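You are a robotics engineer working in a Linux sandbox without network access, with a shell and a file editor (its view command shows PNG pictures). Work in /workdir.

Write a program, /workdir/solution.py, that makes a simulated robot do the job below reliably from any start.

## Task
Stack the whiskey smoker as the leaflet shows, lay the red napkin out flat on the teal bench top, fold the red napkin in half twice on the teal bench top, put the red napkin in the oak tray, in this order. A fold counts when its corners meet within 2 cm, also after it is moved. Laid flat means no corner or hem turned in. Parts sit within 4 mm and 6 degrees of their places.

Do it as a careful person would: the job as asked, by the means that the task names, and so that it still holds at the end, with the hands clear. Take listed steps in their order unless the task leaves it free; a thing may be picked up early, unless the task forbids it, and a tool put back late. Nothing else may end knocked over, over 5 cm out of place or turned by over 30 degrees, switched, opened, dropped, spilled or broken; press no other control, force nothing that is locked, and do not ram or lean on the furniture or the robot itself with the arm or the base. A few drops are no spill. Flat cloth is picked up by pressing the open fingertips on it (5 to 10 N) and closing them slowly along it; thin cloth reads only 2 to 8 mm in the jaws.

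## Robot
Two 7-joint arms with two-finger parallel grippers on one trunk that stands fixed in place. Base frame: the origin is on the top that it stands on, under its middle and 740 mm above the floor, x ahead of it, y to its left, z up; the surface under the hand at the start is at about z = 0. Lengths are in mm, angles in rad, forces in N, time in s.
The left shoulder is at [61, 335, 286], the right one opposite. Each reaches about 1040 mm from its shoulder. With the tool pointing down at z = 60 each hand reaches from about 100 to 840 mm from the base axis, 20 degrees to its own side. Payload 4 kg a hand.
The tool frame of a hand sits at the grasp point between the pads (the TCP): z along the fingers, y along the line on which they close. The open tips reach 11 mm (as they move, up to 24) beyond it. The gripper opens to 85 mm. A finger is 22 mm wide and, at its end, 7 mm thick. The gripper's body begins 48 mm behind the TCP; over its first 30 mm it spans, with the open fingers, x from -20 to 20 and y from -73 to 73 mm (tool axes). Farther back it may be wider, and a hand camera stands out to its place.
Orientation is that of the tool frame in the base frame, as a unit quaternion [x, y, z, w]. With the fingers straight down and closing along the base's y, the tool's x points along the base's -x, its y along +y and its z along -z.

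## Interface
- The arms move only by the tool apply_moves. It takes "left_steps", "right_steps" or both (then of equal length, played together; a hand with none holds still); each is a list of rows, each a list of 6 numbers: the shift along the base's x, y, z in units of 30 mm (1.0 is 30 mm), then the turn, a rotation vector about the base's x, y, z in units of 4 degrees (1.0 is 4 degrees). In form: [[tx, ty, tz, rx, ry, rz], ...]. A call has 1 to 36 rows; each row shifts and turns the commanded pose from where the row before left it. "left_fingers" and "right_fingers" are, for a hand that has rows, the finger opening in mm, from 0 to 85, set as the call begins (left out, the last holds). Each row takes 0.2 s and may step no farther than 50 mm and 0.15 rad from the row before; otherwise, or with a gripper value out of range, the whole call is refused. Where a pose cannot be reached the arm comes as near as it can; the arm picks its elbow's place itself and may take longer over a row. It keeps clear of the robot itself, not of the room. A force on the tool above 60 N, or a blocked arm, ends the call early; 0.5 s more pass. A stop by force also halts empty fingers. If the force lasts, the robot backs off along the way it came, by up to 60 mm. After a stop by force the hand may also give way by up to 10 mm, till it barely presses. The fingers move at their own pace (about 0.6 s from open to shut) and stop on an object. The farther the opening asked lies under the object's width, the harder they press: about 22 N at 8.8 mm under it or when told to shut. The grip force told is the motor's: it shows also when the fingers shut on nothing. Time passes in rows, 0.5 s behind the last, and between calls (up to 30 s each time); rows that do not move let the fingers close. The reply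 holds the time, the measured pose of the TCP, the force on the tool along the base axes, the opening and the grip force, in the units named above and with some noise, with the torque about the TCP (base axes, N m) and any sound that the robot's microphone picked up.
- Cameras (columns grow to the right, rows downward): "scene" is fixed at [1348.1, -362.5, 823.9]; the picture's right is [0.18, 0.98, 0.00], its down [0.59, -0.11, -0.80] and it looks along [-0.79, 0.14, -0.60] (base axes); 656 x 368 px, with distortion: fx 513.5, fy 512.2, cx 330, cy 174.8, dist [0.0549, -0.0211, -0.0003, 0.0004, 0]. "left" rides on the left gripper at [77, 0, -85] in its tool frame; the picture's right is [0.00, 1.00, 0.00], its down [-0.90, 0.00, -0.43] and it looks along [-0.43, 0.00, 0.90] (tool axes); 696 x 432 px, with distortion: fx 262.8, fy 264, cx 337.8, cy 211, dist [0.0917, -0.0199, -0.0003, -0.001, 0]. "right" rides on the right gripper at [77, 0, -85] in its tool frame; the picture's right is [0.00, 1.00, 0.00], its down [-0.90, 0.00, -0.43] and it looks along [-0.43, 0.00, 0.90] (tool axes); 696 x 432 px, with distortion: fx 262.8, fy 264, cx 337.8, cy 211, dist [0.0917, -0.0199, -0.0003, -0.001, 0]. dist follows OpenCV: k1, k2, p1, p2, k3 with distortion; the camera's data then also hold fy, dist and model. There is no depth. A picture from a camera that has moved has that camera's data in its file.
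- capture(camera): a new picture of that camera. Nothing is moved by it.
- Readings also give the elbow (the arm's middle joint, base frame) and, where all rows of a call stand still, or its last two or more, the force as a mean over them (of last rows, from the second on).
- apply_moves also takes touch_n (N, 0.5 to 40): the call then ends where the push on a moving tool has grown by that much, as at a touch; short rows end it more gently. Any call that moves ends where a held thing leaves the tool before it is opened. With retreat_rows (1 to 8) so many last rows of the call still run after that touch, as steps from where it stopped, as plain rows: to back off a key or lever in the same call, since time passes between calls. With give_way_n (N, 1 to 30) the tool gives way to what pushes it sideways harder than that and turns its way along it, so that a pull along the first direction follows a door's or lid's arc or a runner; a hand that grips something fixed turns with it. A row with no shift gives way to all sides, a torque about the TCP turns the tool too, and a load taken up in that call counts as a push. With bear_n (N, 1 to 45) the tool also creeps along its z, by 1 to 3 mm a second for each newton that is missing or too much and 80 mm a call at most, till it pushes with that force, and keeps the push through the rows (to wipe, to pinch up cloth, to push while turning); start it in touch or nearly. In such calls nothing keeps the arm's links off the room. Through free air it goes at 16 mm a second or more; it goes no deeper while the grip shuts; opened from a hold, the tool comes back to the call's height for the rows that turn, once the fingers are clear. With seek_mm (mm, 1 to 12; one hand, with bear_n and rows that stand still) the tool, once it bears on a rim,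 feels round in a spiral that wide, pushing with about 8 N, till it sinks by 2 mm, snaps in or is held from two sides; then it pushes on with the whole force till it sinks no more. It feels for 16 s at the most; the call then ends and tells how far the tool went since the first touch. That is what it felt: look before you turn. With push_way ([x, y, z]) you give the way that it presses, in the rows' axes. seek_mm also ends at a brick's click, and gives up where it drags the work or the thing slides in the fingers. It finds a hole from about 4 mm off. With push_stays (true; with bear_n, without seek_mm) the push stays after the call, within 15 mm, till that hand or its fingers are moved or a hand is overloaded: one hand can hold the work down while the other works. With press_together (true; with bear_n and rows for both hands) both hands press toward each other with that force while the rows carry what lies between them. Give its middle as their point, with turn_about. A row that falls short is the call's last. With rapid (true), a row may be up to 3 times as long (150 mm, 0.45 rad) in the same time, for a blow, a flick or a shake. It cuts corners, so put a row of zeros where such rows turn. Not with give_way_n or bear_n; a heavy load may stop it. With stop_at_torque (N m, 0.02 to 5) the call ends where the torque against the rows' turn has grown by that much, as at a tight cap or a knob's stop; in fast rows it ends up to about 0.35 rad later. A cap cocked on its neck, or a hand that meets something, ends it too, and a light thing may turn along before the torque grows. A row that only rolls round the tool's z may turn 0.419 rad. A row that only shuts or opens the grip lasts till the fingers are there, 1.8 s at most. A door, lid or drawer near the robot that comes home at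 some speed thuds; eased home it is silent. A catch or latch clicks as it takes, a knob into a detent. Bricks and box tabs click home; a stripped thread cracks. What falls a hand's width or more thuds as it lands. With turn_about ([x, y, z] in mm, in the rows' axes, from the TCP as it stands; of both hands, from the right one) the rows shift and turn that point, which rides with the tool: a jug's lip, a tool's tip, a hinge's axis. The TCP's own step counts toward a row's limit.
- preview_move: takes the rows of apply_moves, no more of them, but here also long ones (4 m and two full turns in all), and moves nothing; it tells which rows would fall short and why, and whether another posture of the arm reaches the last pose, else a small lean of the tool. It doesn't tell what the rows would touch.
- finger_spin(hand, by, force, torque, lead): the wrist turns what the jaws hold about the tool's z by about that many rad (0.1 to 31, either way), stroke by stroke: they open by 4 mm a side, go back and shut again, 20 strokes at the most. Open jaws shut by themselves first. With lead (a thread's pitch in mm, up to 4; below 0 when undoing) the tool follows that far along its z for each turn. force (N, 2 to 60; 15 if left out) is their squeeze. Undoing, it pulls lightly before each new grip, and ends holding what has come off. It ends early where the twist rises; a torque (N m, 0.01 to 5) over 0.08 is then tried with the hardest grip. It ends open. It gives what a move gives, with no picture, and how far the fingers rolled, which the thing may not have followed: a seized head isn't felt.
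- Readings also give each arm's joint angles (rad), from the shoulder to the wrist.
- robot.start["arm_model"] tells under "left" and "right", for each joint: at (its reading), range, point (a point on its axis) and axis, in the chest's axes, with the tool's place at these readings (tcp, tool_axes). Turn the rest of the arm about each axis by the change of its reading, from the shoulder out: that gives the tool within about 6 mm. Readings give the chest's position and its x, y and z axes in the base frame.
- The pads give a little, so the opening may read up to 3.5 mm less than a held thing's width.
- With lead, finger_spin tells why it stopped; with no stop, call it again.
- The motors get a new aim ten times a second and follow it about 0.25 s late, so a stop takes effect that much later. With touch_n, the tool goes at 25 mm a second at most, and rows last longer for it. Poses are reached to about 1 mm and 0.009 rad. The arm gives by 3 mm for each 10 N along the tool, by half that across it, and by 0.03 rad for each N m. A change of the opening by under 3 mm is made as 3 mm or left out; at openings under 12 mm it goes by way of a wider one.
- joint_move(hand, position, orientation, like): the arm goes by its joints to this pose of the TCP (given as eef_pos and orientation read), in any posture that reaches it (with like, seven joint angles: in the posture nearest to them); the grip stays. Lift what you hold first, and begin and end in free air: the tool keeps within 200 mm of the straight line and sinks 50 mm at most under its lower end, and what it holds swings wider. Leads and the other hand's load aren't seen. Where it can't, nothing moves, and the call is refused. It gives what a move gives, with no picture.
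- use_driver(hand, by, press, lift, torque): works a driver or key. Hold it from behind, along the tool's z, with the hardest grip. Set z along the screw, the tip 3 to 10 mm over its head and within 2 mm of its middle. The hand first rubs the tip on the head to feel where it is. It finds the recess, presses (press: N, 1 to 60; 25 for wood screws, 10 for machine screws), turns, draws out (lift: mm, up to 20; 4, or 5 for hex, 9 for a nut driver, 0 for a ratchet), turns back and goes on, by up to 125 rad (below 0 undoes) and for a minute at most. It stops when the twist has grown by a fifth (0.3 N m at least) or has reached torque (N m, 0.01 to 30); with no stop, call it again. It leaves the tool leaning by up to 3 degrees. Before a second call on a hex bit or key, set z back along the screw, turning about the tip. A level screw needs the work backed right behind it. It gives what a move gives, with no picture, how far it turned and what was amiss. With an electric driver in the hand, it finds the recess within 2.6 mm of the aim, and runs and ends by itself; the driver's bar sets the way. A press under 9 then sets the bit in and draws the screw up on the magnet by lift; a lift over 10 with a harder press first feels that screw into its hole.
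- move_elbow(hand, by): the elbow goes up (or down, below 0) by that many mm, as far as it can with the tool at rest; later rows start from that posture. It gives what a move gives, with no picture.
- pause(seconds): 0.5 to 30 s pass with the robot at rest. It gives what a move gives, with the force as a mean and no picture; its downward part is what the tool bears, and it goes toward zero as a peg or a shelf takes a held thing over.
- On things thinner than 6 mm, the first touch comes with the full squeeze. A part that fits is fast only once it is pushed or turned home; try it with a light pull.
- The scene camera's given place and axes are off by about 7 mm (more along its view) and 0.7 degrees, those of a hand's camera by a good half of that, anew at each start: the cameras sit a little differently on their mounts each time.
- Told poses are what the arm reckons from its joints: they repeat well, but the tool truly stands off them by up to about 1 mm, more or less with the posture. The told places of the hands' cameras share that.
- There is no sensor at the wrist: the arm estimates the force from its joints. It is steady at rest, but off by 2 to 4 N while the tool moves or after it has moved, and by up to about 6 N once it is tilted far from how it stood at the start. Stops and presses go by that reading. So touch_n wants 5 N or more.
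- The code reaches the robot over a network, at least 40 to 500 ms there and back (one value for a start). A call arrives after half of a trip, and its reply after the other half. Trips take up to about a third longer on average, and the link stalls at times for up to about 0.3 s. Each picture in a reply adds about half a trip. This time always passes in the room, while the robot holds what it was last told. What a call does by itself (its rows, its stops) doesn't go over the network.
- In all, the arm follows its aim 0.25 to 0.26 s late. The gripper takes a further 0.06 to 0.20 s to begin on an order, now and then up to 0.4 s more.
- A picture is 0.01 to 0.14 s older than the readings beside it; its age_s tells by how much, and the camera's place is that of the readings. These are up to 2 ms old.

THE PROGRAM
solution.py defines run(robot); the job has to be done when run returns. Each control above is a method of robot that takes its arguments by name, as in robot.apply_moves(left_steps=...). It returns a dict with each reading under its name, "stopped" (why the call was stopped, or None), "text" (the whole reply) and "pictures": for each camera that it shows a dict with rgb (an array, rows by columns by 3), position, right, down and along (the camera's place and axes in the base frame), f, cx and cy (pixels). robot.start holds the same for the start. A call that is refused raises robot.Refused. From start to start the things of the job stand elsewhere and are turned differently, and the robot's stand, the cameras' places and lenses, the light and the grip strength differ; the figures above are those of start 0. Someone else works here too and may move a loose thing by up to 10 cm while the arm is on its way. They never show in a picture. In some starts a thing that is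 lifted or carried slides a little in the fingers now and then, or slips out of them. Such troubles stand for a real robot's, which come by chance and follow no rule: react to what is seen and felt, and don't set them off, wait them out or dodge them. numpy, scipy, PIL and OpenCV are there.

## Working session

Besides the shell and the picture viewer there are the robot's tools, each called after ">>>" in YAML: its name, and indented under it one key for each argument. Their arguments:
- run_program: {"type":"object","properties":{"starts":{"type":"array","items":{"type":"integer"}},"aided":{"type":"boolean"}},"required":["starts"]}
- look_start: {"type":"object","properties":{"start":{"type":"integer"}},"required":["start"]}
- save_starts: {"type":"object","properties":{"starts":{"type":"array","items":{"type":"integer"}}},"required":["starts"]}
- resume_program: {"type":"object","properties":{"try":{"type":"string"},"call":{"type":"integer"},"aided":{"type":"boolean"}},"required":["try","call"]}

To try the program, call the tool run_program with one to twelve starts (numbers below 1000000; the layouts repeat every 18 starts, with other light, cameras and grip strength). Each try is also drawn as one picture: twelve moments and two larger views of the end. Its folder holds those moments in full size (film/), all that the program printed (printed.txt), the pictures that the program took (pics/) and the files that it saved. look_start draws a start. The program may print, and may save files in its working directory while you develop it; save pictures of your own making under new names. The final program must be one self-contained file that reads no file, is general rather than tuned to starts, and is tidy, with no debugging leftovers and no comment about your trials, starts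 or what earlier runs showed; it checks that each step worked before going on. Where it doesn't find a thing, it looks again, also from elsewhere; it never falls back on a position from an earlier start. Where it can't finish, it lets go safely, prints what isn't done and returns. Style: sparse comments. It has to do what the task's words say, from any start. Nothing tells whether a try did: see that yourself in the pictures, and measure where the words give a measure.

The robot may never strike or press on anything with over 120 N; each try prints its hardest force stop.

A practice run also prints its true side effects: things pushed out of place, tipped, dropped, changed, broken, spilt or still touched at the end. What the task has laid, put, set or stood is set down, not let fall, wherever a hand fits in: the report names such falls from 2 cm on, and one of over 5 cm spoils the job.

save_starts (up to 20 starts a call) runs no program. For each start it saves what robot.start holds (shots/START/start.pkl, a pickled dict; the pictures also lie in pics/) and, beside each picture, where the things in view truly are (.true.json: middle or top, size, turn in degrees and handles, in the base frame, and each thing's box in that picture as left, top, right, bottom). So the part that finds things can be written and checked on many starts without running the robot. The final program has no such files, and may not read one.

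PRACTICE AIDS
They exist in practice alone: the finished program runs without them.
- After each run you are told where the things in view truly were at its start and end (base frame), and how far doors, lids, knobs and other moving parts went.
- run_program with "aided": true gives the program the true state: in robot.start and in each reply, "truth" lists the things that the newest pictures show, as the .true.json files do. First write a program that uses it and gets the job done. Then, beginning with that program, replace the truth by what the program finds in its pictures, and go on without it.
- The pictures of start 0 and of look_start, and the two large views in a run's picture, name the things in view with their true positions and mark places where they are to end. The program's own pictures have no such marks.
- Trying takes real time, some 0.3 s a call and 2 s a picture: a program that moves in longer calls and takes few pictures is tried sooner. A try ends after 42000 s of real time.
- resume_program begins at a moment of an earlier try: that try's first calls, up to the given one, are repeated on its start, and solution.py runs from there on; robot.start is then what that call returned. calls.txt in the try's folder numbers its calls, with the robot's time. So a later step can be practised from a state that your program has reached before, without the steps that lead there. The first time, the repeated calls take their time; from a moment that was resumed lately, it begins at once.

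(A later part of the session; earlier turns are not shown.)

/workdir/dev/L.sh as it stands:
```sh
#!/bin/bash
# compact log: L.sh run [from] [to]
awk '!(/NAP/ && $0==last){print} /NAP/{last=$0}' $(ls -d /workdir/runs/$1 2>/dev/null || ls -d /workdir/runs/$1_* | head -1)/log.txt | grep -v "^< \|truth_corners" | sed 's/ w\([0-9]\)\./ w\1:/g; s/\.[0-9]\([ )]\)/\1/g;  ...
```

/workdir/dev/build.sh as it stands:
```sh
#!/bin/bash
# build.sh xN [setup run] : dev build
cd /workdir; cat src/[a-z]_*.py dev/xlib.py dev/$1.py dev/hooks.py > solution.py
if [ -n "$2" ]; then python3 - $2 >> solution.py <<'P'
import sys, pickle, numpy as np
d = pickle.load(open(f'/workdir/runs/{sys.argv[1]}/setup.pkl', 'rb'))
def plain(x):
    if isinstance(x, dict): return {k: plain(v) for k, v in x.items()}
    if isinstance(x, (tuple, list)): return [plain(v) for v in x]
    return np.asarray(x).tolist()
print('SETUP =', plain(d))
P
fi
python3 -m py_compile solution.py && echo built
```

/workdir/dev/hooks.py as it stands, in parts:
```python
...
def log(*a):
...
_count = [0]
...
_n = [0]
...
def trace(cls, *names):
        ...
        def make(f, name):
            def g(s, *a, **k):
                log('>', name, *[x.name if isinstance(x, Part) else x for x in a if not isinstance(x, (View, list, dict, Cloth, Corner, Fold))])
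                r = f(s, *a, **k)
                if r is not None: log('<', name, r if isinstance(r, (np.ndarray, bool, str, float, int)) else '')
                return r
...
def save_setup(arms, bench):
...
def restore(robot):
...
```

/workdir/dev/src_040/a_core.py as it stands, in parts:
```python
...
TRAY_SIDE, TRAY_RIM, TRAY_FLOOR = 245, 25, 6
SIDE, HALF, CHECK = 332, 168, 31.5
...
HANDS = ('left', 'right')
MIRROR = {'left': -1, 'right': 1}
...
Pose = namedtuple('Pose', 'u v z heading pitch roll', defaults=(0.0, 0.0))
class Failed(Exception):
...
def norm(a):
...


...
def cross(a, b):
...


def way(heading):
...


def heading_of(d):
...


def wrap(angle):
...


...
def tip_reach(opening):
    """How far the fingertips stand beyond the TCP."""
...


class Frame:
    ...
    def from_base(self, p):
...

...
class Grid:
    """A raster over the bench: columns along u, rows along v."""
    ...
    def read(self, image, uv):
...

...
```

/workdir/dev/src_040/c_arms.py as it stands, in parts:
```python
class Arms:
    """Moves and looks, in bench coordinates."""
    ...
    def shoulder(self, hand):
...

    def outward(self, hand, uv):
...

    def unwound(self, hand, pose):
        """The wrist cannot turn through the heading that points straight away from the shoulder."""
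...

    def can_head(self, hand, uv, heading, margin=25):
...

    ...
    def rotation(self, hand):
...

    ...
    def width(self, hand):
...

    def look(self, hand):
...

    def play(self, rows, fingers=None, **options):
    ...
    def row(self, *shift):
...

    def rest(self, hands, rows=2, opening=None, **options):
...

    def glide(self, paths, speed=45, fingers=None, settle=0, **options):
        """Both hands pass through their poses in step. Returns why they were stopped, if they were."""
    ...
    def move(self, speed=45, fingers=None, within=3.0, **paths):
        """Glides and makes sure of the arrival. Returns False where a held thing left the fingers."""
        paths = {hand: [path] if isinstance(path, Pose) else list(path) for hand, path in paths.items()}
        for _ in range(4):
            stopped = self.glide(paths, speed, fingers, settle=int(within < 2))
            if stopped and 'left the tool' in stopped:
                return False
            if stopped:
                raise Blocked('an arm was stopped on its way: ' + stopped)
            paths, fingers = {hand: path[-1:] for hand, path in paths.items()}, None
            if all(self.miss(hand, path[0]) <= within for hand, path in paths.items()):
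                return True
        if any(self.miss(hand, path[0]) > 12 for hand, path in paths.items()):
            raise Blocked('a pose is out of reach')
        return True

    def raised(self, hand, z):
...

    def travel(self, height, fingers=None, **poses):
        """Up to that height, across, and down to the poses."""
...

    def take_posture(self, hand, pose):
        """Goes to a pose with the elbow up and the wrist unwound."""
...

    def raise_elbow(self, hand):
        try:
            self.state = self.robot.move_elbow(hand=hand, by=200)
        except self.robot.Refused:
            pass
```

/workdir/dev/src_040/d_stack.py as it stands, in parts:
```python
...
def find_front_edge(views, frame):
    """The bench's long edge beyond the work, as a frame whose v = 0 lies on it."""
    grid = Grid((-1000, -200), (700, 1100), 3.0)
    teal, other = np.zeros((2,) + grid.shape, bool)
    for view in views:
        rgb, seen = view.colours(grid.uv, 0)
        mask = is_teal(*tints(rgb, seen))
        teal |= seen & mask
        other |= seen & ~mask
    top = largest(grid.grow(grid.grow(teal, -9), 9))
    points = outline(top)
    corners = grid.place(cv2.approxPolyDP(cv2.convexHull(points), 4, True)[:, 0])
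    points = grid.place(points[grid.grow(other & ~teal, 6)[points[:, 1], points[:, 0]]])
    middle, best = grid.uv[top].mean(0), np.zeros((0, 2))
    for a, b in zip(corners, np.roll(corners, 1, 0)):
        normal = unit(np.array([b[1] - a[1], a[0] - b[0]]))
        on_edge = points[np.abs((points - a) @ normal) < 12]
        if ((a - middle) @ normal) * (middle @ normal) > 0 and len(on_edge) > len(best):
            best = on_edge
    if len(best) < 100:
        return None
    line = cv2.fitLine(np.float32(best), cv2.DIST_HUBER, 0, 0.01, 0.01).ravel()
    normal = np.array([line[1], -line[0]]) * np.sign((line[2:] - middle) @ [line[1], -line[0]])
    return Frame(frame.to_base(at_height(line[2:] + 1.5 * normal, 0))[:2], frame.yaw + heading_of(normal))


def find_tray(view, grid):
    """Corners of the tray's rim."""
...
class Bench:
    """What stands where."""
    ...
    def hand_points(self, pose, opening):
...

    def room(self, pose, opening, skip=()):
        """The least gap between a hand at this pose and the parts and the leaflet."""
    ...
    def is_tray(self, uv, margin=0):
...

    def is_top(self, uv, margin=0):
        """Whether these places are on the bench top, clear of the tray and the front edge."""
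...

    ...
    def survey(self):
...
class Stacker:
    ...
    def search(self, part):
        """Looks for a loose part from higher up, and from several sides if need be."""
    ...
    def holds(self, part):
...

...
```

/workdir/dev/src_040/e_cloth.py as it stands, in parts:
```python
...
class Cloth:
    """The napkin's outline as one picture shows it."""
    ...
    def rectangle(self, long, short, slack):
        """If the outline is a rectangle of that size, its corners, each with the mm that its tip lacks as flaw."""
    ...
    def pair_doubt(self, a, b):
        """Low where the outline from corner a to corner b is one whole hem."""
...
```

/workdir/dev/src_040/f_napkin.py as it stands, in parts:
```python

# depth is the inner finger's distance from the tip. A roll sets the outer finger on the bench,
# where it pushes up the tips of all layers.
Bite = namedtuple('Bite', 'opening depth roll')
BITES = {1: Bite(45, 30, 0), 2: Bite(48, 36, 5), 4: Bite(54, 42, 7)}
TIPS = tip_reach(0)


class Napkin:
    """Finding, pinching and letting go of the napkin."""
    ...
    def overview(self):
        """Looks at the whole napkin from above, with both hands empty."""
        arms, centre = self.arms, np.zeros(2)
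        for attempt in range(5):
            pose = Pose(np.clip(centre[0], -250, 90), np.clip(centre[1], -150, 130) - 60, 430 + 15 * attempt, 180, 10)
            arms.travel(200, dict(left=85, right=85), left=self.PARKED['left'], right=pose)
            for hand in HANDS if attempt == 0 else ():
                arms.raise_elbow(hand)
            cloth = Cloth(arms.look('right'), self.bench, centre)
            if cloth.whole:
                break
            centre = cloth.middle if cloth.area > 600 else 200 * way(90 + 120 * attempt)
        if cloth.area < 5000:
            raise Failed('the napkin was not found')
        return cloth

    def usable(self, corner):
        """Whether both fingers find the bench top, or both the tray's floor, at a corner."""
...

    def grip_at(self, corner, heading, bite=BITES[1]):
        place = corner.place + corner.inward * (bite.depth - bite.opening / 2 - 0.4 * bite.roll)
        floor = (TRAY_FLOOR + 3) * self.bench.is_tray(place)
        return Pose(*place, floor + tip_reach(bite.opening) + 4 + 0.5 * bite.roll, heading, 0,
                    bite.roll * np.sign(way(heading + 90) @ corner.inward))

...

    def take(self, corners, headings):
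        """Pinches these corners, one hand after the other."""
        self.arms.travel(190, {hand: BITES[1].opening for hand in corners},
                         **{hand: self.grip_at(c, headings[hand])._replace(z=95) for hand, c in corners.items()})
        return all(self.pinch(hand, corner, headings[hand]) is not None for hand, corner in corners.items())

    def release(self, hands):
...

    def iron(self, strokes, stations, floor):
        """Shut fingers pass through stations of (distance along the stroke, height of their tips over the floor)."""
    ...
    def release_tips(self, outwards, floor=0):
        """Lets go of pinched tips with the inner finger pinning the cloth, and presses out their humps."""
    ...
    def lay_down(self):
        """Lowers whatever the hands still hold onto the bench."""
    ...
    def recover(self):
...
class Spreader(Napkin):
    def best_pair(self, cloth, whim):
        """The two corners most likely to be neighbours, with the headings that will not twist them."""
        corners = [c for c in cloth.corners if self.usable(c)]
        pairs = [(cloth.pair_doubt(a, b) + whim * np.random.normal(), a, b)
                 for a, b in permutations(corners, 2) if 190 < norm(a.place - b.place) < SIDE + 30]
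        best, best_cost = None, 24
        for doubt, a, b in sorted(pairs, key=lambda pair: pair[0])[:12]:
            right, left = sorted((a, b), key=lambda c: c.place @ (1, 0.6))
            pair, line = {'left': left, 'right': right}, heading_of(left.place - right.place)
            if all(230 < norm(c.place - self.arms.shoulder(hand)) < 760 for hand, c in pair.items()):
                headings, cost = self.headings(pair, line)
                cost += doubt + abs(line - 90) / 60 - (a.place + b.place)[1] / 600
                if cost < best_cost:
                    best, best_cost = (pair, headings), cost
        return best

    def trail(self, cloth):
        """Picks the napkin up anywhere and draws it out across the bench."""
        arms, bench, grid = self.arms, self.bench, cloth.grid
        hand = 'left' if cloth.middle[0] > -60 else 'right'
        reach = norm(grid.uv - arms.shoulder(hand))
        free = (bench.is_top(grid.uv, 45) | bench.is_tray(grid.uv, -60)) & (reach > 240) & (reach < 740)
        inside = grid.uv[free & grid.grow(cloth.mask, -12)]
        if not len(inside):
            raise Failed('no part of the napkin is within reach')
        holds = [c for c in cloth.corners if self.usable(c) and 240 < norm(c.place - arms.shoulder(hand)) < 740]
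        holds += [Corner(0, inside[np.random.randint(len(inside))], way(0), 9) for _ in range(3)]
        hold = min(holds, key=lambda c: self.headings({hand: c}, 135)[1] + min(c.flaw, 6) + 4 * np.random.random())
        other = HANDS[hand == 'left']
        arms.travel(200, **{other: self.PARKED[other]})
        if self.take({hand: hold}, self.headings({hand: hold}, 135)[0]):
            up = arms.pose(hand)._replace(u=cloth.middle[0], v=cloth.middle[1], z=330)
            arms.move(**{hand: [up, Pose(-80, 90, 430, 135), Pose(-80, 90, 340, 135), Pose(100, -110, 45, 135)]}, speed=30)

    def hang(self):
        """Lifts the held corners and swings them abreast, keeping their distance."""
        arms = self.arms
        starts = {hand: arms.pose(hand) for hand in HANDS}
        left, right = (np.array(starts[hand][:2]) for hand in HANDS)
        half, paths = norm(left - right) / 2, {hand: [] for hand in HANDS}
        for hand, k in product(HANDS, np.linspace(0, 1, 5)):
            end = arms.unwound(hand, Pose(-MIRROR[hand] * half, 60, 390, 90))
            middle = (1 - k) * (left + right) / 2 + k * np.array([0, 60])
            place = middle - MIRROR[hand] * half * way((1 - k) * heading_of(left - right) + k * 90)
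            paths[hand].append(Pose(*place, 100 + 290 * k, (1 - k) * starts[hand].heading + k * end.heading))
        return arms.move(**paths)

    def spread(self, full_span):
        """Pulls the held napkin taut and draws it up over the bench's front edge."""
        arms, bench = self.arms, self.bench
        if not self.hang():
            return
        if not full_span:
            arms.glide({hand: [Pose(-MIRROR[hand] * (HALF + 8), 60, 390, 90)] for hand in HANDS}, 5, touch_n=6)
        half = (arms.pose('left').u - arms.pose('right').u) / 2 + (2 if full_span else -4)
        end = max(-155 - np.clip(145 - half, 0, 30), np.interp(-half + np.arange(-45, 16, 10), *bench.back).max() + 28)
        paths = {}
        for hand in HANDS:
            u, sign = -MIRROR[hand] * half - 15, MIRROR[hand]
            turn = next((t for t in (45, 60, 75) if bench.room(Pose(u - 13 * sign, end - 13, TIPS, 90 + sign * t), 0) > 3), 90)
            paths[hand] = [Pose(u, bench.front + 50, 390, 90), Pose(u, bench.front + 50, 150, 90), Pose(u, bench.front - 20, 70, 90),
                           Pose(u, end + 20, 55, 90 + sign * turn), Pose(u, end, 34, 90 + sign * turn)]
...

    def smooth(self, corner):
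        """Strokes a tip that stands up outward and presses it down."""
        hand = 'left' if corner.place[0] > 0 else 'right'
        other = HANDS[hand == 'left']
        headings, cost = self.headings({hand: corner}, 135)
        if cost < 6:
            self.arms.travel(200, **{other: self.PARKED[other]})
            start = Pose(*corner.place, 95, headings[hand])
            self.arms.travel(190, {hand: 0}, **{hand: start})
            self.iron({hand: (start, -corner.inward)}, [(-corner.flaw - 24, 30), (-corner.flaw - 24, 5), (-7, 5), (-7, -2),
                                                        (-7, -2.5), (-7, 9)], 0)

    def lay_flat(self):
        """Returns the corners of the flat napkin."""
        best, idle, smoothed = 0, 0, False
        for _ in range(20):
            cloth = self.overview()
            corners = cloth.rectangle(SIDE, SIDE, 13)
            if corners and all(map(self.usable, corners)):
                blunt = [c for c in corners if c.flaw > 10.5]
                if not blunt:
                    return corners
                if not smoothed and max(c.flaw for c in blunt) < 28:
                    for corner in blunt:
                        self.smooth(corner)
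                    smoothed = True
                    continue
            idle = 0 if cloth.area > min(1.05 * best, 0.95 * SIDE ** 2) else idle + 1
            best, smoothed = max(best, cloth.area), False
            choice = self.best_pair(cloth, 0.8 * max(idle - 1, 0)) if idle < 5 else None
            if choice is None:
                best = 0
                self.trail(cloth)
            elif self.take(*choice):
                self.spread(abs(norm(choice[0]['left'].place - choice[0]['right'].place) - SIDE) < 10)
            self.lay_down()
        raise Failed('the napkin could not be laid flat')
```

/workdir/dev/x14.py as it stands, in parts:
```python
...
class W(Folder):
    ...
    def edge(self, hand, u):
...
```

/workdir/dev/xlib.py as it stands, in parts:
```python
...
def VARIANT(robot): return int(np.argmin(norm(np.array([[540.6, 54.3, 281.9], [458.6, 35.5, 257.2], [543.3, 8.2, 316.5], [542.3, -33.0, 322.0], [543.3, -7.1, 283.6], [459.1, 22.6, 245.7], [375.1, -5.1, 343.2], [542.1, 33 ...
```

View /workdir/view/a.png

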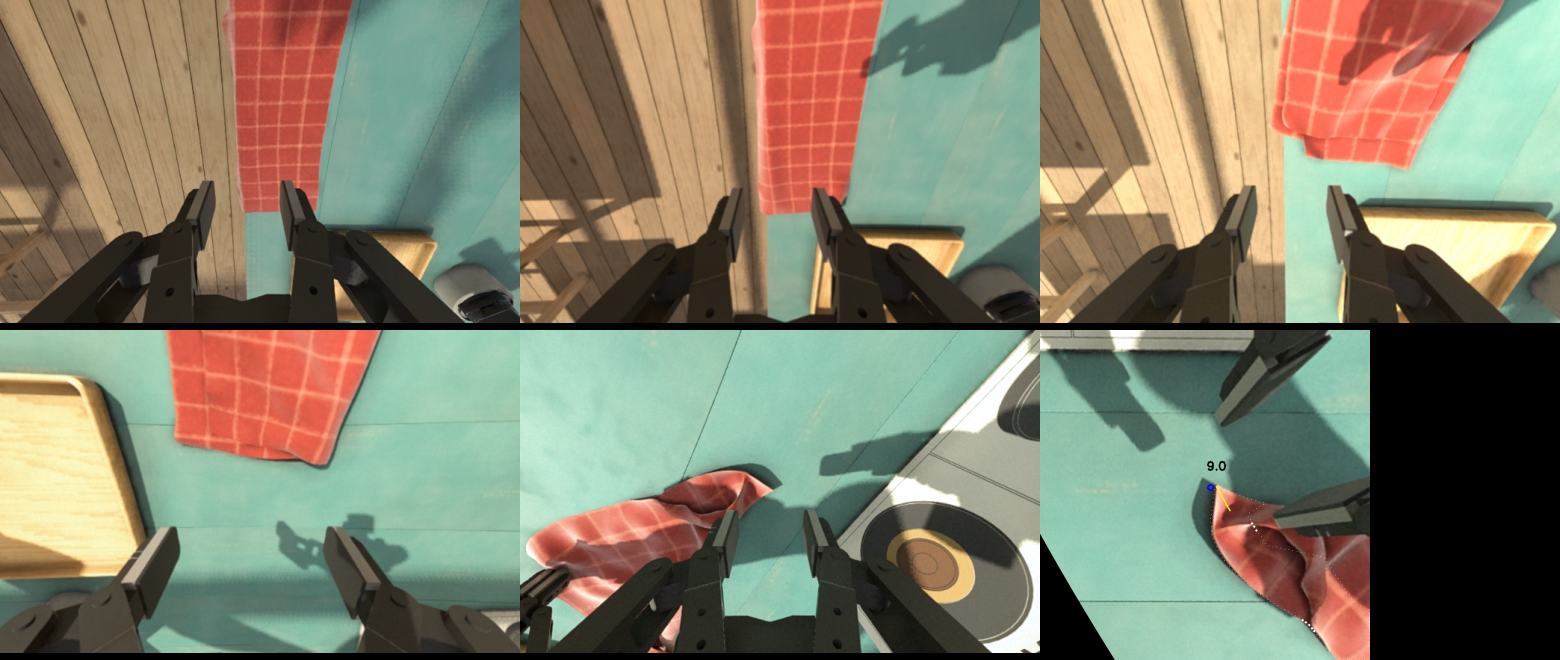

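```bash
cd /workdir; python3 - <<'P'
import re
def sub(path, old, new):
    s = open(path).read(); assert s.count(old) == 1, (path, old, s.count(old)); open(path, 'w').write(s.replace(old, new))
sub('src/d_stack.py', 'line[2:] + 1.5 * normal', 'line[2:] + 3 * normal')
sub('src/c_arms.py', '''    def raise_elbow(self, hand):
''', '''    def straighten(self, hand):
        """Brings an arm in free air back to its usual posture."""
        if self.state[hand + '_joint angles'][5] < 0.3:
            self.take_posture(hand, self.pose(hand))
        self.raise_elbow(hand)

    def raise_elbow(self, hand):
''')
f = 'src/f_napkin.py'
sub(f, '''
# depth is the inner finger's distance from the tip. A roll sets the outer finger on the bench,
# where it pushes up the tips of all layers.
Bite = namedtuple('Bite', 'opening depth roll')
BITES = {1: Bite(45, 30, 0), 2: Bite(48, 36, 5), 4: Bite(54, 42, 7)}
TIPS = tip_reach(0)
''', '''
TIPS = tip_reach(0)
BITE, BITE_DEPTH = 45, 30
''')
sub(f, '''                arms.raise_elbow(hand)
            cloth =''', '''                arms.straighten(hand)
            cloth =''')
s = open(f).read()
a, b = s.index('    def grip_at('), s.index('    def take(')
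s = s[:a] + '''    def grip_at(self, corner, heading):
        place = corner.place + corner.inward * (BITE_DEPTH - BITE / 2)
        return Pose(*place, (TRAY_FLOOR + 3) * self.bench.is_tray(place) + tip_reach(BITE) + 4, heading)

    def headings(self, corners, line):
        """For each hand the heading that shuts along its corner's diagonal and leaves room for both, and its cost."""
        arms, options = self.arms, []
        for hand, corner in corners.items():
            options.append([])
            for i, heading in enumerate(heading_of(corner.inward) + np.array([90, 270, 65, 115, 245, 295])):
                if arms.can_head(hand, corner.place, heading, 20):
                    pose = arms.unwound(hand, self.grip_at(corner, heading))
                    twist = abs(wrap(line - arms.outward(hand, corner.place) - 90) + 90
                                - (heading - arms.outward(hand, corner.place)) % 360)
                    options[-1].append((pose, 1.5 * (i > 1) + max(twist - 70, 0) / 8 + twist / 500
                                        + max(6 - self.bench.room(pose, BITE), 0)))

        def cost(choice):
            poses = dict(zip(corners, (pose for pose, _ in choice)))
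            apart = cdist(*(self.bench.hand_points(poses.get(hand, self.PARKED[hand]), BITE) for hand in HANDS)).min()
            return sum(own for _, own in choice) + 0.5 * max(45 - apart, 0)

        best = min(product(*options), key=cost)
        return {hand: pose.heading for hand, (pose, _) in zip(corners, best)}, cost(best)

    def press(self, hand, pose):
        self.arms.move(**{hand: [pose._replace(z=pose.z + 25), pose]}, speed=30)
        self.arms.rest([hand], 2, bear_n=8)

    def shut(self, follows):
        """Shuts pressed fingers along the cloth, while each hand shifts as given and rises as its tips come forward."""
        arms, rise = self.arms, TIPS - tip_reach(BITE)
        arms.play({hand: [arms.row(*follow / 2, rise / 2)] * 2 + [arms.row(0, 0, 1)] for hand, follow in follows.items()},
                  {hand: 4 for hand in follows})
        arms.play({hand: [arms.row(0, 0, 1), arms.row(0, 0, 0)] for hand in follows}, {hand: 0 for hand in follows})
        return all(map(self.holds, follows))

    def pinch(self, hand, corner, heading):
        """From just above a corner, looks at it once more and pinches it."""
        arms = self.arms
        for attempt in range(3):
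            cloth = Cloth(arms.look(hand), self.bench, corner.place, 120)
            near = [c for c in cloth.corners if norm(c.place - corner.place) < 35 and c.inward @ corner.inward > 0.5]
            if near:
                found = min(near, key=lambda c: norm(c.place - corner.place) + 3 * min(c.flaw, 5))
                if found.flaw > 2.5 > corner.flaw:
                    found = found._replace(inward=corner.inward)
                heading -= np.clip(np.degrees(np.arcsin(cross(corner.inward, found.inward))), -15, 15)
                corner = found
            elif cloth.grid.read(cloth.mask, corner.place + 18 * corner.inward) < 0.5:
                return False
            if not self.usable(corner._replace(place=corner.place + 4 * corner.inward)):
                return False
            pose = self.grip_at(corner._replace(place=corner.place + 2 * attempt ** 2 * corner.inward), heading)
            self.press(hand, pose)
            # The hand follows the outer finger, so that the inner one stays put and the napkin does not slide.
            across = way(heading + 90)
            if self.shut({hand: across * np.sign(across @ corner.inward) * BITE / 2}):
                return True
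            arms.move(**{hand: [arms.raised(hand, 50), pose._replace(z=95)]})
            arms.rest([hand], 1, BITE)
        return False

''' + s[b:]
s = s.replace("{hand: BITES[1].opening for hand in corners}", "{hand: BITE for hand in corners}")
s = s.replace("self.pinch(hand, corner, headings[hand]) is not None for", "self.pinch(hand, corner, headings[hand]) for")
a = s.index('    def best_pair(')
b = s.index('    def trail(')
s = s[:a] + '''    def best_pair(self, cloth, idle):
        """The two corners most likely to be neighbours, with their headings. After passes in vain, others get a turn."""
        corners = [c for c in cloth.corners if self.usable(c)]
        pairs = [(cloth.pair_doubt(a, b) + 0.8 * max(idle - 1, 0) * np.random.normal(), a, b)
                 for a, b in permutations(corners, 2) if 195 < norm(a.place - b.place) < SIDE + 30]
        best, best_cost = None, 26
        for doubt, a, b in sorted(pairs, key=lambda pair: pair[0])[:16]:
            right, left = sorted((a, b), key=lambda c: c.place @ (1, 0.6))
            pair, line = {'left': left, 'right': right}, heading_of(left.place - right.place)
            if all(230 < norm(c.place - self.arms.shoulder(hand)) < 760 for hand, c in pair.items()):
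                headings, cost = self.headings(pair, line)
                cost += doubt + abs(line - 90) / 60 - (a.place + b.place)[1] / 600
                # A side hem that is turned in falls open only once the napkin hangs from another side.
                cost += 10 * (idle % 2 == 1 and cloth.area > 0.75 * SIDE ** 2 and abs(line - 90) < 35)
                if cost < best_cost:
                    best, best_cost = (pair, headings), cost
        return best

''' + s[b:]
s = s.replace('''        half, paths = norm(left - right) / 2, {hand: [] for hand in HANDS}
''', '''        half, paths = norm(left - right) / 2, {hand: [] for hand in HANDS}
        if half < 78:
            return False
''')
s = s.replace("end = max(-155 - np.clip(145 - half, 0, 30), np.interp(-half + np.arange(-45, 16, 10), *bench.back).max() + 28)",
              "end = max(-158, np.interp(-half + np.arange(-55, 16, 10), *bench.back).max() + 30)")
a = s.index('    def smooth(')
s = s[:a] + '''    def smooth(self, corner):
        """Strokes a tip that stands up outward and presses it down."""
        arms, hand = self.arms, 'left' if corner.place[0] > 0 else 'right'
        other = HANDS[hand == 'left']
        starts = [Pose(*corner.place, TIPS, heading_of(corner.inward) + turn) for turn in (90, 270, 135, 225, 45, 315, 180)]
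        start = max((pose for pose in starts if arms.can_head(hand, corner.place, pose.heading)),
                    key=lambda pose: min(self.bench.room(pose._replace(v=pose.v + 5), 0), 6))
        if self.bench.room(start._replace(v=start.v + 5), 0) > 2:
            arms.travel(190, {hand: 0}, **{hand: start._replace(z=95), other: self.PARKED[other]})
            self.iron({hand: (start, -corner.inward)}, [(-corner.flaw - 24, 30), (-corner.flaw - 24, 5), (-7, 5), (-7, -2),
                                                        (-7, -2.5), (-7, 9)], 0)

    def well_placed(self, corners):
        """Whether the flat napkin lies squarely enough on the bench top, with room for the hands at its sides."""
        places = np.array([c.place for c in corners])
        skew = (heading_of(places[1] - places[0]) + 45) % 90 - 45
        side = places[np.argsort(places[:, 0])[:2]].mean(0)
        return abs(skew) < 25 and self.bench.is_top(places, 2).all() and self.bench.room(Pose(*side, TIPS, 270), BITE) > 5

    def lay_flat(self):
        """Returns the corners of the flat napkin."""
        best, idle, smoothed, taken = 0, 0, False, True
        for _ in range(24):
            cloth = self.overview()
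            corners = cloth.rectangle(SIDE, SIDE, 13)
            if corners and self.well_placed(corners):
                blunt = [c for c in corners if c.flaw > 10.5]
                if not blunt:
                    return corners
                if not smoothed and max(c.flaw for c in blunt) < 28:
                    for corner in blunt:
                        self.smooth(corner)
                    smoothed = True
                    continue
            idle = 0 if taken and cloth.area > min(1.05 * best, 0.95 * SIDE ** 2) else idle + 1
            best, smoothed = max(best, cloth.area), False
            choice = self.best_pair(cloth, idle) if idle < 5 else None
            if choice is None:
                best, taken = 0, True
                self.trail(cloth)
            elif taken := self.take(*choice):
                self.spread(abs(norm(choice[0]['left'].place - choice[0]['right'].place) - SIDE) < 10)
            self.lay_down()
        raise Failed('the napkin could not be laid flat')
'''
open(f, 'w').write(s)
P
cat > src/g_fold.py <<'P'


class Folder(Napkin):
    """A fold is made by lifting the napkin at both ends of its crease and trailing it down again."""
    RIDGE, OVERHANG = 17, 19
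    SLANT = dict(heading=105, roll=70)
    SHIFT, TRAIL = 20, 220

    def tipped(self, uv, z, heading, roll=0, opening=0):
        """The pose that has the tip of the lower finger at this place."""
        frame = self.arms.frame
        _, across, along = frame.rotation(Pose(0, 0, 0, heading, 0, roll)).as_matrix().T @ frame.axes.T
        tcp = np.r_[uv, z] - along * tip_reach(opening) + across * np.sign(across[2]) * opening / 2
        return Pose(*tcp, heading, 0, roll)

    def gather(self, grips):
        """Pinches up a ridge at each (place, heading)."""
        poses = {hand: Pose(*place, tip_reach(BITE) + 4, heading) for hand, (place, heading) in grips.items()}
        self.arms.travel(150, {hand: BITE for hand in poses}, **{hand: pose._replace(z=60) for hand, pose in poses.items()})
        for hand, pose in poses.items():
            self.press(hand, pose)
        return self.shut({hand: np.zeros(2) for hand in poses})

    def first_fold(self, corners):
        """Takes the middles of the side hems and draws the hanging halves up over the front edge."""
        arms, front = self.arms, self.bench.front
        headings, grips = {'left': 90, 'right': 270}, {}
        for hand in HANDS:
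            back, fore = sorted(sorted((c.place for c in corners), key=lambda p: MIRROR[hand] * p[0])[:2], key=lambda p: p[1])
            along = heading_of(fore - back)
            grips[hand] = (back + fore) / 2 + 13 * way(along + 90 * MIRROR[hand]), along + headings[hand]
        if not self.gather(grips):
            return False
        left, right = (np.array(arms.pose(hand)[:2]) for hand in HANDS)
        half, middle, flap = norm(left - right) / 2 + 1, (left + right) / 2, SIDE / 2 - self.RIDGE - 4
        end = front - 10 - flap
        stations = [(*middle, flap + 35), (-5, front + 40, flap + 35), (-5, front + 40, flap - 55), (-5, front - 20, 45),
                    (-5, end + 25, 25), (-5, end, 10)]
        if not arms.move(speed=30, **{hand: [self.tipped((u - MIRROR[hand] * half, v), z, headings[hand])
                                             for u, v, z in stations] for hand in HANDS}):
            return False
        self.release_tips({hand: way(180) for hand in HANDS}, 1)
        return True

    def inspect(self, length):
        """If the napkin lies folded at the front, the ends of its back side and of its front side, from right to left."""
        arms, front = self.arms, self.bench.front
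        arms.travel(150, {'left': 85}, left=Pose(0, front - 85, 240, 180), right=self.PARKED['right'])
        corners = Cloth(arms.look('left'), self.bench, (0, front - 110), 270, 3).rectangle(length, HALF, 15)
        if corners is None or max(c.flaw for c in corners) > 16:
            return None
        places = sorted((c.place for c in corners), key=lambda p: p[1])
        back, fore = (np.array(sorted(side, key=lambda p: p[0])) for side in (places[:2], places[2:]))
        return (back, fore) if abs(heading_of(fore[1] - fore[0]) - 90) < 20 else None

    def bring_to_edge(self, length, share):
        """Pushes the folded napkin till its hems, at that share of their length, stand out over the front edge."""
        arms = self.arms
        for _ in range(4):
            sides = self.inspect(length)
            if sides is None:
                return None
            back, fore = sides
            lack = self.bench.front + self.OVERHANG - (fore[0] + share * (fore[1] - fore[0]))[1]
            if lack < 3.5:
                return sides
            (u, v), z = back.mean(0), tip_reach(85) + 0.3
            arms.move(left=[Pose(u, v - 30, 90, 180), Pose(u, v - 30, z + 25, 180)])
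            arms.move(left=Pose(u, v - 30, z, 180), speed=15, within=1.5)
            arms.move(left=[Pose(u, v + lack - gap, height, 180) for gap, height in ((10, z), (20, z), (22, 50))], speed=12)
        return None

    def grip_hems(self, u):
        """The left hand takes all layers by their faces where they stand out over the edge."""
        arms, front, opening = self.arms, self.bench.front, 44

        def at(gap, z, width=opening):
            return self.tipped((u, front + gap), z, **self.SLANT, opening=width)

        arms.travel(150, {'left': opening}, left=at(45, -20))
        arms.move(left=[at(7, -20), at(7, 2)], speed=10, within=1.5)
        arms.glide({'left': [at(6, 3, 0)]}, opening / 4 + 1, {'left': 0})
        arms.rest(['left'], 2)
        return np.array([u, front + 6]) if self.holds('left') else None

    def drop_hems(self):
        """Opens the slanted left hand a little and draws it off the hems."""
        arms = self.arms
        arms.rest(['left'], 2, 14)
        pose = arms.pose('left')
        arms.move(left=[pose._replace(u=pose.u + 8, v=pose.v + 30, z=pose.z + 8),
                        pose._replace(u=pose.u + 10, v=pose.v + 45, z=pose.z + 25)], speed=12)
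        arms.move(left=Pose(pose.u + 40, pose.v + 45, 160, 110))

    def second_fold(self, back, fore):
        """Takes the middles of the hems and of the crease, and trails the hanging halves down sideways."""
        arms = self.arms
        hems = self.grip_hems(fore[:, 0].mean() + self.SHIFT)
        along = heading_of(back[1] - back[0])
        if hems is None or not self.gather({'right': (back.mean(0) + 14 * way(along - 90), along + 90)}):
            self.release(['right'])
            self.drop_hems()
            return False
        crease, start = np.array(arms.pose('right')[:2]), 130 - fore[:, 0].mean()
        stations = [(0, -8, 40), (0, -28, HALF + 25), (start, -28, HALF + 25), (start - 10, -28, HALF - 8),
                    (start - 45, -28, HALF - 25), (start + 20 - self.TRAIL, -28, 30), (start - self.TRAIL, -28, 18)]
        held = arms.move(speed=25, left=[self.tipped(hems + (u, v), z, **self.SLANT) for u, v, z in stations],
                         right=[self.tipped(crease + (u, v), max(z - self.RIDGE, 8), along + 90) for u, v, z in stations])
        if not held:
            return False
        self.drop_hems()
        self.release_tips({'right': way(270)}, 3)
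        return True

    def stow(self, fore):
        """Takes the four tips and trails the napkin into the tray along a diagonal."""
        arms, centre, ahead = self.arms, self.bench.tray.mean(0), way(135)
        tips = self.grip_hems(fore[1, 0] - 17)
        if tips is None:
            self.drop_hems()
            return False
        path = [self.tipped(tips + (5, -15), 60, 108, 50), self.tipped((max(tips[0], 120) + 20, tips[1] - 45), 100, 150, 15)]
        path += [self.tipped(centre + along * ahead, z, 180) for along, z in ((-100, 100), (0, 90), (80, 45), (108, 18))]
        if not arms.move(left=path, speed=20, within=8):
            return False
        arms.rest(['left'], 2, 16)
        pose = arms.pose('left')
        arms.move(left=[pose._replace(u=pose.u + 10, z=pose.z + 8), pose._replace(u=pose.u + 12, z=120)], speed=15, within=8)
        return True

    def look_at_tray(self):
        arms, bench = self.arms, self.bench
        centre = bench.tray.mean(0)
        for shift, z in ((0, 330), (50, 400), (-30, 440)):
            arms.travel(200, {'left': 85}, left=Pose(centre[0] - 70, centre[1] + shift, z, 90, -5), right=self.PARKED['right'])
            view = arms.look('left')
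            tray = find_tray(view, Grid(centre - 280, (centre[0] + 280, bench.front - 6), 2.0))
            if tray is not None:
                bench.tray = tray
                break
        return view

    def in_tray(self):
        cloth = Cloth(self.look_at_tray(), self.bench, self.bench.tray.mean(0), 200, TRAY_FLOOR + 4)
        return bool(cloth.rectangle(HALF, HALF, 20)) and all(
            cv2.pointPolygonTest(np.float32(self.bench.tray), p.tolist(), False) > 0 for p in cloth.points[::10])

    def run(self, corners):
        """From the flat napkin on. A step is tried again for as long as it leaves the napkin as it was."""
        if not self.first_fold(corners):
            return False
        for _ in range(3):
            sides = self.bring_to_edge(SIDE, 0.5)
            if sides is None:
                return False
            if self.second_fold(*sides):
                break
            self.lay_down()
        else:
            return False
        self.look_at_tray()
        for _ in range(3):
            sides = self.bring_to_edge(HALF, 0.9)
            if sides is None:
                return False
            if self.stow(sides[1]):
                return self.in_tray()
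            self.lay_down()
        return False


def let_go(arms):
    """Lowers a hand that still holds something till it touches, opens it and lifts it clear."""
    for hand in HANDS:
        if arms.width(hand) > 0.6 and arms.state[hand + '_gripper_force'] > 5:
            arms.glide({hand: [arms.pose(hand)._replace(z=TIPS + 5)]}, 10, touch_n=8)
            arms.rest([hand], 2, min(arms.width(hand) + 25, 85))
        arms.glide({hand: [arms.raised(hand, 220)]}, 30)


def run(robot):
    np.random.seed(0)
    arms = Arms(robot)
    bench = Bench(arms)
    undone = ['stacking the smoker', 'laying out, folding and stowing the napkin']
    try:
        bench.survey()
        Stacker(arms, bench).run()
        undone.pop(0)
        spreader, folder = Spreader(arms, bench), Folder(arms, bench)
        for _ in range(8):
            try:
                if folder.run(spreader.lay_flat()):
                    print('done')
                    return
                folder.lay_down()
            except Blocked:
                spreader.recover()
        raise Failed('the folds did not come out right')
    except (Failed, robot.Refused) as error:
        let_go(arms)
        print(f"not done: {'; '.join(undone)} ({error})")
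P
sed -i 's/if not isinstance(x, (View, list, dict, Cloth, Corner, Fold))\]/if not isinstance(x, (View, list, dict, Cloth, Corner, tuple))]/; s/^trace(Folder.*/trace(Folder, "first_fold", "bring_to_edge", "grip_hems", "drop_hems", "second_fold", "stow", "in_tray")/' dev/hooks.py; tail -12 runs/040_start11/log.txt >/dev/null; cat runs/040_start11/setup.pkl | wc -c
```

```text
7089
```

```bash
cd /workdir; python3 - <<'P'
def sub(path, old, new):
    s = open(path).read(); assert s.count(old) == 1, (path, old, s.count(old)); open(path, 'w').write(s.replace(old, new))
sub('src/f_napkin.py', '''                    twist = abs(wrap(line - arms.outward(hand, corner.place) - 90) + 90
                                - (heading - arms.outward(hand, corner.place)) % 360)
''', '''                    twist = abs(pose.heading - line)
''')
sub('src/g_fold.py', '''        stations = [(0, -8, 40), (0, -28, HALF + 25), (start, -28, HALF + 25), (start - 10, -28, HALF - 8),
                    (start - 45, -28, HALF - 25), (start + 20 - self.TRAIL, -28, 30), (start - self.TRAIL, -28, 18)]
        held = arms.move(speed=25, left=[self.tipped(hems + (u, v), z, **self.SLANT) for u, v, z in stations],
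                         right=[self.tipped(crease + (u, v), max(z - self.RIDGE, 8), along + 90) for u, v, z in stations])
        if not held:
            return False
''', '''        lift = [(0, -8, 40), (0, -28, HALF + 25), (start, -28, HALF + 25)]
        lay = [(start - run, -28, z) for run, z in ((10, HALF - 8), (45, HALF - 25), (self.TRAIL - 20, 30), (self.TRAIL, 18))]
        for stations in (lift, lay):
            if not arms.move(speed=25, left=[self.tipped(hems + (u, v), z, **self.SLANT) for u, v, z in stations],
                             right=[self.tipped(crease + (u, v), max(z - self.RIDGE, 8), along + 90) for u, v, z in stations]):
                return False
''')
P
cat > dev/x15.py <<'P'
def run(robot):
    arms, bench = restore(robot)
    arms.glide({hand: [arms.raised(hand, 380)] for hand in HANDS}, fingers=dict(left=85, right=85))
    arms.take_posture('left', Pose(0, 105, 300, 180)); arms.take_posture('right', Napkin.PARKED['right'])
    f = Folder(arms, bench)
    def J(tag): log('J', tag, np.round(arms.state['left_joint angles'], 2).tolist(), arms.frame.from_base(arms.state['left_elbow']))
    for slant in (dict(heading=105, roll=70), dict(heading=100, roll=82)):
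        f.SLANT = slant
        arms.travel(150, {'left': 85}, left=Pose(0, 105, 240, 180)); arms.raise_elbow('left'); J('inspect')
        f.grip_hems(15); J('grip')
        for u, v, z in ((15, 170, 193), (150, 170, 193), (100, 170, 140), (-70, 170, 18), (-110, 170, 18)):
            arms.move(left=f.tipped((u, v), z, **slant), within=15); J((u, z))
        f.drop_hems(); J('dropped')
        arms.travel(150, {'left': 85}, left=Pose(0, 105, 240, 180)); J('inspect')
        f.grip_hems(70); J('grip')
        centre, ahead = bench.tray.mean(0), way(135)
        for p in [f.tipped((75, 181), 60, 108, 50), f.tipped((140, 150), 100, 150, 15)] + [f.tipped(centre + a * ahead, z, 180) for a, z in ((-100, 100), (108, 40))]:
            arms.move(left=p, within=15); J('stow')
        f.look_at_tray(); J('tray')
P
dev/build.sh x15 040_start11
```

```text
built
```

>>> run_program:
  starts: [11]
  aided: true

```text
start 11: the program ran to its end; ended at 129 s after 53 calls; force stops 0; side effects: none; picture: runs/041_start11/film.png
truly, at the start (base frame, mm): slate coaster middle [629.0, -223.0, 9.0], turned 116.0 degrees; tasting glass middle [745.0, -310.0, 33.0], turned 147.0 degrees; smoker chimney middle [664.0, -400.0, 18.0], turned 123.0 degrees; chip basket middle [547.0, -320.0, 12.0], turned 129.0 degrees; smoker lid middle [460.0, -311.0, 16.0], turned 138.0 degrees; red napkin middle [398.0, -69.0, 21.0], its own corners [[453.0, -134.0, 1.0], [340.0, -124.0, 1.0], [337.0, 47.0, 1.0], [497.0, -27.0, 1.0]], 31% lying open; teal bench top top [318.0, -177.0, 0.0], turned 135.0 degrees; leaflet middle [439.0, -551.0, 133.0], turned 140.0 degrees
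truly, at the end (base frame, mm): slate coaster middle [629.0, -223.0, 9.0], turned 116.0 degrees; tasting glass middle [745.0, -310.0, 33.0], turned 147.0 degrees; smoker chimney middle [664.0, -400.0, 18.0], turned 123.0 degrees; chip basket middle [547.0, -320.0, 12.0], turned 129.0 degrees; smoker lid middle [460.0, -311.0, 16.0], turned 138.0 degrees; red napkin middle [398.0, -69.0, 21.0], its own corners [[453.0, -134.0, 1.0], [340.0, -124.0, 1.0], [337.0, 47.0, 1.0], [497.0, -27.0, 1.0]], 31% lying open; teal bench top top [318.0, -177.0, 0.0], turned 135.0 degrees; tray top [173.0, 152.0, 6.0], turned 135.0 degrees; oak tray middle [173.0, 152.0, 13.0], turned 135.0 degrees; leaflet middle [439.0, -551.0, 133.0], turned 140.0 degrees
```

```bash
cd /workdir; dev/L.sh 041_start11 | grep -v "^   J\|^>" | sed 's/ w[0-9:]* g[0-9]*//' | cut -c1-120
```

```text
 #1 t1 l(3 173 379 h-45) Fz-0 r(-290 -213 380 h-45) w85 g0 Fz-1  
 #2 t13 l(-0 104 299 h180) Fz0  
 #3 t21 r(-230 -60 330 h135) Fz0  
 #4 t23 l(0 105 239 h180) Fz1  
 #5 t24 l(0 105 240 h180) Fz1  
J inspect [0.64 0.57 0.04 1.29 -0.02 1.28 -1.39] [298.8 56.2 640.0]
 #6 t29 l(17 247 9 h105 r70) Fz5  
 #7 t31 l(18 210 29 h105 r70) Fz4  
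 #8 t33 l(21 217 11 h105 r70) Fz4  
 #9 t34 l(21 217 11 h105 r70) Fz5  
J grip [-0.35 1.62 -0.9 0.87 -0.08 1.49 0.53] [351.9 402.1 270.9]
 #10 t36 l(21 192 201 h105 r70) Fz4  
J [15 193] [-0.42 1.29 -1.0 1.11 -0.2 1.45 0.33] [386.4 397.5 409.0]
 #11 t37 l(156 192 202 h105 r70) Fz4  
J [150 193] [-0.72 1.19 -1.0 1.48 -0.18 1.4 0.46] [505.7 407.2 447.0]
 #12 t38 l(105 191 147 h105 r70) Fz4  
J [100 140] [-0.59 1.31 -0.97 1.36 -0.14 1.36 0.46] [452.2 418.4 398.9]
 #13 t40 l(-64 191 26 h105 r70) Fz4  
J [-70 18] [-0.14 1.65 -0.92 0.6 -0.14 1.56 0.44] [277.7 358.8 256.9]
 #14 t41 l(-103 193 26 h107 r69) Fz4  
J [-110 18] [-0.05 1.7 -0.92 0.39 -0.16 1.61 0.41] [246.7 331.8 239.0]
 #15 t42 l(-103 193 26 h108 r69) Fz4  
 #16 t44 l(-93 238 52 h110 p2 r68) Fz4  
 #17 t47 l(-63 237 158 h110) Fz0  
J dropped [0.24 0.92 -0.45 0.96 0.36 1.33 -0.19] [239.5 195.2 541.2]
 #18 t51 l(-0 105 239 h180) Fz-1  
J inspect [0.49 0.6 -0.22 1.27 0.13 1.3 -1.5] [300.1 91.5 634.9]
 #19 t55 l(73 247 8 h105 r70) Fz4  
 #20 t58 l(73 210 30 h105 r70) Fz3  
 #21 t59 l(76 218 11 h105 r70) Fz3  
 #22 t60 l(76 218 11 h105 r70) Fz3  
J grip [-0.52 1.65 -1.05 1.06 0.11 1.42 0.47] [422.4 426.6 259.0]
 #23 t62 l(80 198 76 h108 r50) Fz2  
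J stow [-0.55 1.28 -1.03 1.45 0.18 1.09 0.23] [436.0 410.5 413.0]
 #24 t64 l(145 153 123 h150 r15) Fz2  
J stow [-0.18 0.48 -0.6 2.08 0.09 0.51 -0.69] [420.6 179.2 660.9]
 #25 t66 l(247 40 124 h180) Fz0  
J stow [0.63 0.25 -0.09 2.31 0.05 0.59 -1.56] [424.3 40.4 694.0]
 #26 t68 l(395 -106 64 h179 p8 r-9) Fz-1  
J stow [1.46 0.42 -0.11 2.48 0.09 0.47 -2.44] [388.2 -82.4 671.1]
 #27 t72 l(247 -30 329 h90 p-5) Fz0 r(-230 -59 330 h135) w85 g0 Fz-1  
 l1J tray [1.16 0.0 0.23 1.79 -0.01 1.44 -0.15] [520.4 24.0 707.0]
 #29 t76 l(-0 105 240 h180) Fz0  
 #30 t77 l(-0 105 240 h180) Fz-0  
J inspect [0.9 0.6 0.5 1.29 -0.28 1.32 -1.18] [283.6 -3.2 630.0]
 #31 t82 l(18 253 5 h104 r80) Fz5  
 #32 t84 l(18 215 27 h100 r82) Fz3  
 #33 t86 l(19 219 6 h100 r82) Fz5  
 #34 t87 l(19 220 6 h100 r82) Fz5  
J grip [-0.17 1.75 -0.56 0.46 -0.51 1.9 0.65] [287.6 358.8 212.1]
 #35 t88 l(18 194 196 h100 r82) Fz4  
J [15 193] [-0.26 1.33 -0.63 0.92 -0.59 1.76 0.55] [322.0 373.8 387.9]
 #36 t91 l(154 193 195 h100 r82) Fz4  
J [150 193] [-0.51 1.19 -0.6 1.35 -0.49 1.69 0.77] [422.6 395.6 444.1]
 #37 t93 l(104 194 144 h100 r82) Fz4  
J [100 140] [-0.4 1.33 -0.58 1.18 -0.5 1.68 0.75] [376.2 398.9 390.9]
 #38 t95 l(-66 193 21 h106 r79) Fz4  
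J [-70 18] [-0.06 1.73 -0.6 0.41 -0.58 1.75 0.56] [253.0 335.2 222.0]
 #39 t96 l(-105 194 22 h111 p2 r78) Fz4  
J [-110 18] [-0.05 1.71 -0.61 0.44 -0.6 1.62 0.55] [247.5 331.0 232.1]
 #40 t97 l(-105 194 22 h111 p2 r78) Fz6  
 #41 t100 l(-96 238 46 h114 p3 r77) Fz4  
 #42 t102 l(-64 240 160 h110) Fz-0  
J dropped [0.4 0.89 -0.04 0.95 0.04 1.31 -0.01] [223.6 144.9 551.9]
 #43 t106 l(-0 104 240 h180) Fz-1  
J inspect [0.75 0.58 0.23 1.28 -0.13 1.3 -1.31] [292.0 32.1 637.0]
 #44 t112 l(73 252 4 h100 r82) Fz4  
 #45 t114 l(72 215 26 h100 r82) Fz4  
 #46 t116 l(74 220 7 h100 r82) Fz4  
 #47 t117 l(74 220 7 h100 r82) Fz4  
J grip [-0.37 1.73 -0.83 0.75 -0.18 1.74 0.65] [361.0 401.4 224.1]
 #48 t118 l(81 199 75 h108 r50) Fz2  
J stow [-0.46 1.16 -0.78 1.46 -0.1 1.08 0.45] [404.7 383.4 460.0]
 #49 t120 l(145 153 123 h150 r15) Fz1  
J stow [0.03 0.43 -0.3 2.08 -0.21 0.52 -0.39] [401.8 141.6 670.0]
 #50 t122 l(248 41 124 h180) Fz-1  
J stow [1.08 0.25 0.46 2.32 -0.19 0.61 -1.26] [420.1 -6.2 693.0]
 #51 t124 l(395 -104 63 h179 p9 r-9) Fz-1  
J stow [1.79 0.43 0.32 2.48 -0.24 0.49 -2.04] [425.7 -127.2 668.0]
 #52 t128 l(247 -30 330 h90 p-5) Fz-0 r(-230 -59 329 h135) w85 g0 Fz-1  
 l2J tray [1.95 -0.04 1.0 1.81 0.01 1.44 -0.18] [520.4 30.9 707.0]
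```

```bash
cd /workdir; cat > dev/x16.py <<'P'
LIMIT, AGAIN = 640, 440
_rect = Cloth.rectangle
def _r(s, *a):
    k = _rect(s, *a); log('box', a, k and [(np.round(c.place).tolist(), round(c.flaw)) for c in k]); return k
Cloth.rectangle = _r

def snap(arms, tag):
    p = arms.robot.capture(camera='scene')['pictures']['scene']; _n[0] += 1
    cv2.imwrite('scene%03d.png' % _n[0], p['rgb'][..., ::-1])
    for t in arms.robot.truth:
        if t['name'] == 'red napkin':
            c = arms.frame.from_base(t['own_corners']); log('RES', tag, np.round(c).astype(int).tolist(), 'top', t['top_z'], 'max %.0f' % cdist(c, c).max(), 's', _n[0])

def after(cls, name, when=lambda: True):
    f = getattr(cls, name)
    def g(s, *a, **k):
        r = f(s, *a, **k)
        caller = sys._getframe(1).f_code.co_name
        if name != 'move' or caller in ('second_fold', 'stow'): snap(getattr(s, 'arms', s), caller if name == 'move' else name)
        return r
    setattr(cls, name, g)
for n in ('grip_hems', 'drop_hems', 'second_fold'): after(Folder, n)
after(Arms, 'move')

def vary(f, i):
    f.SHIFT = (14, 20, 27)[i % 3]
    f.SLANT = (dict(heading=105, roll=70), dict(heading=102, roll=55))[i // 3 % 4 == 3]
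    f.TRAIL = (220, 180)[i // 3 % 4 == 1]
    log('VARIANT', i, f.SHIFT, f.SLANT, f.TRAIL)

def run(robot):
    np.random.seed(0)
    arms = Arms(robot); bench = Bench(arms); bench.survey()
    i = VARIANT(robot)
    Stacker(arms, bench).run(); save_setup(arms, bench); log('STACKED call', _count[0])
    s, f = Spreader(arms, bench), Folder(arms, bench)
    _ov = s.overview
    def ov():
        if arms.state['time'] > LIMIT - 90: raise Failed('dev time limit')
        return _ov()
    s.overview = ov
    try:
        while True:
            try:
                k = s.lay_flat(); log('FLAT call', _count[0])
                vary(f, i); i += 4
                ok = f.run(k); log('RUN', bool(ok)); print(int(bool(ok)), end=' ')
                if arms.state['time'] > AGAIN and ok: return
                f.lay_down()
            except Blocked as e:
                log('BLOCKED', str(e)); s.recover()
    except Failed as e:
        print(e); log('FAILED', str(e))
P
dev/build.sh x16; cat > dev/S.py <<'P'
"""S.py run : compact story of the napkin phase"""
import sys, re, glob, numpy as np
for d in sorted(sum((glob.glob(f'/workdir/runs/{a}*') for a in sys.argv[1:]), [])):
    out = []; t = 0; lines = open(d + '/log.txt').read().split('\n'); mode = ''
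    for i, l in enumerate(lines):
        m = re.match(r' #(\d+) t(\d+)', l)
        if m:
            t = int(m[2])
            if 'blocked' in l or 'limit' in l or 'left the' in l: out.append('!%s#%s' % ('blk' if 'blocked' in l else 'F' if 'limit' in l else 'slip', m[1]))
        if l.startswith('STACKED'): out.append('S%d' % t)
        if l.startswith('VARIANT'): out.append('[%s]' % ' '.join(re.findall(r'\d+', l)[1:]))
        if l.startswith(('RUN', 'FAILED', 'Traceback')): out.append(l[:30].replace('RUN ', '=') + '@%d' % t)
        m = re.match(r'\s+look \w+ v0*(\d+) (overview|look_at_tray|inspect)', l)
        if m and i + 2 < len(lines) and 'NAP' in lines[i + 2]:
            k = np.array(eval(re.search(r'\[\[.*\]\]', lines[i + 2])[0])); o = float(re.search(r'open (\S+)', lines[i + 2])[1])
            D = np.linalg.norm(k[:, None] - k, axis=-1)
            s = 'v%s:%d' % (m[1], o * 100)
            if mode == 'f1': s += '(%d,%d)' % tuple(np.sort(np.sort(D, 1)[:, 1])[[0, -1]])
            if mode in ('f2', 'st'): s += '(%d)' % D.max()
            if m[2] != 'overview' and lines[i + 3].endswith('None'): s += 'x'
            out.append(s)
        m = re.match(r'> (trail|smooth|first_fold|second_fold|stow|recover|lay_flat)', l)
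        if m:
            w = m[1]
            if w == 'first_fold': w = 'F1'; mode = 'f1'
            if w == 'second_fold': w = 'F2'; mode = 'f2'
            if w == 'stow': mode = 'st'
            if w == 'lay_flat': mode = ''; w = '|'
            out.append(w)
        m = re.match(r'< (first_fold|second_fold|stow|take) (\w+)', l)
        if m and m[2] != 'True': out.append('x' + m[1][:4])
    print(d.split('/')[-1].replace('_start', 's'), ' '.join(out), 'end', t)
P
```

```text
built
```

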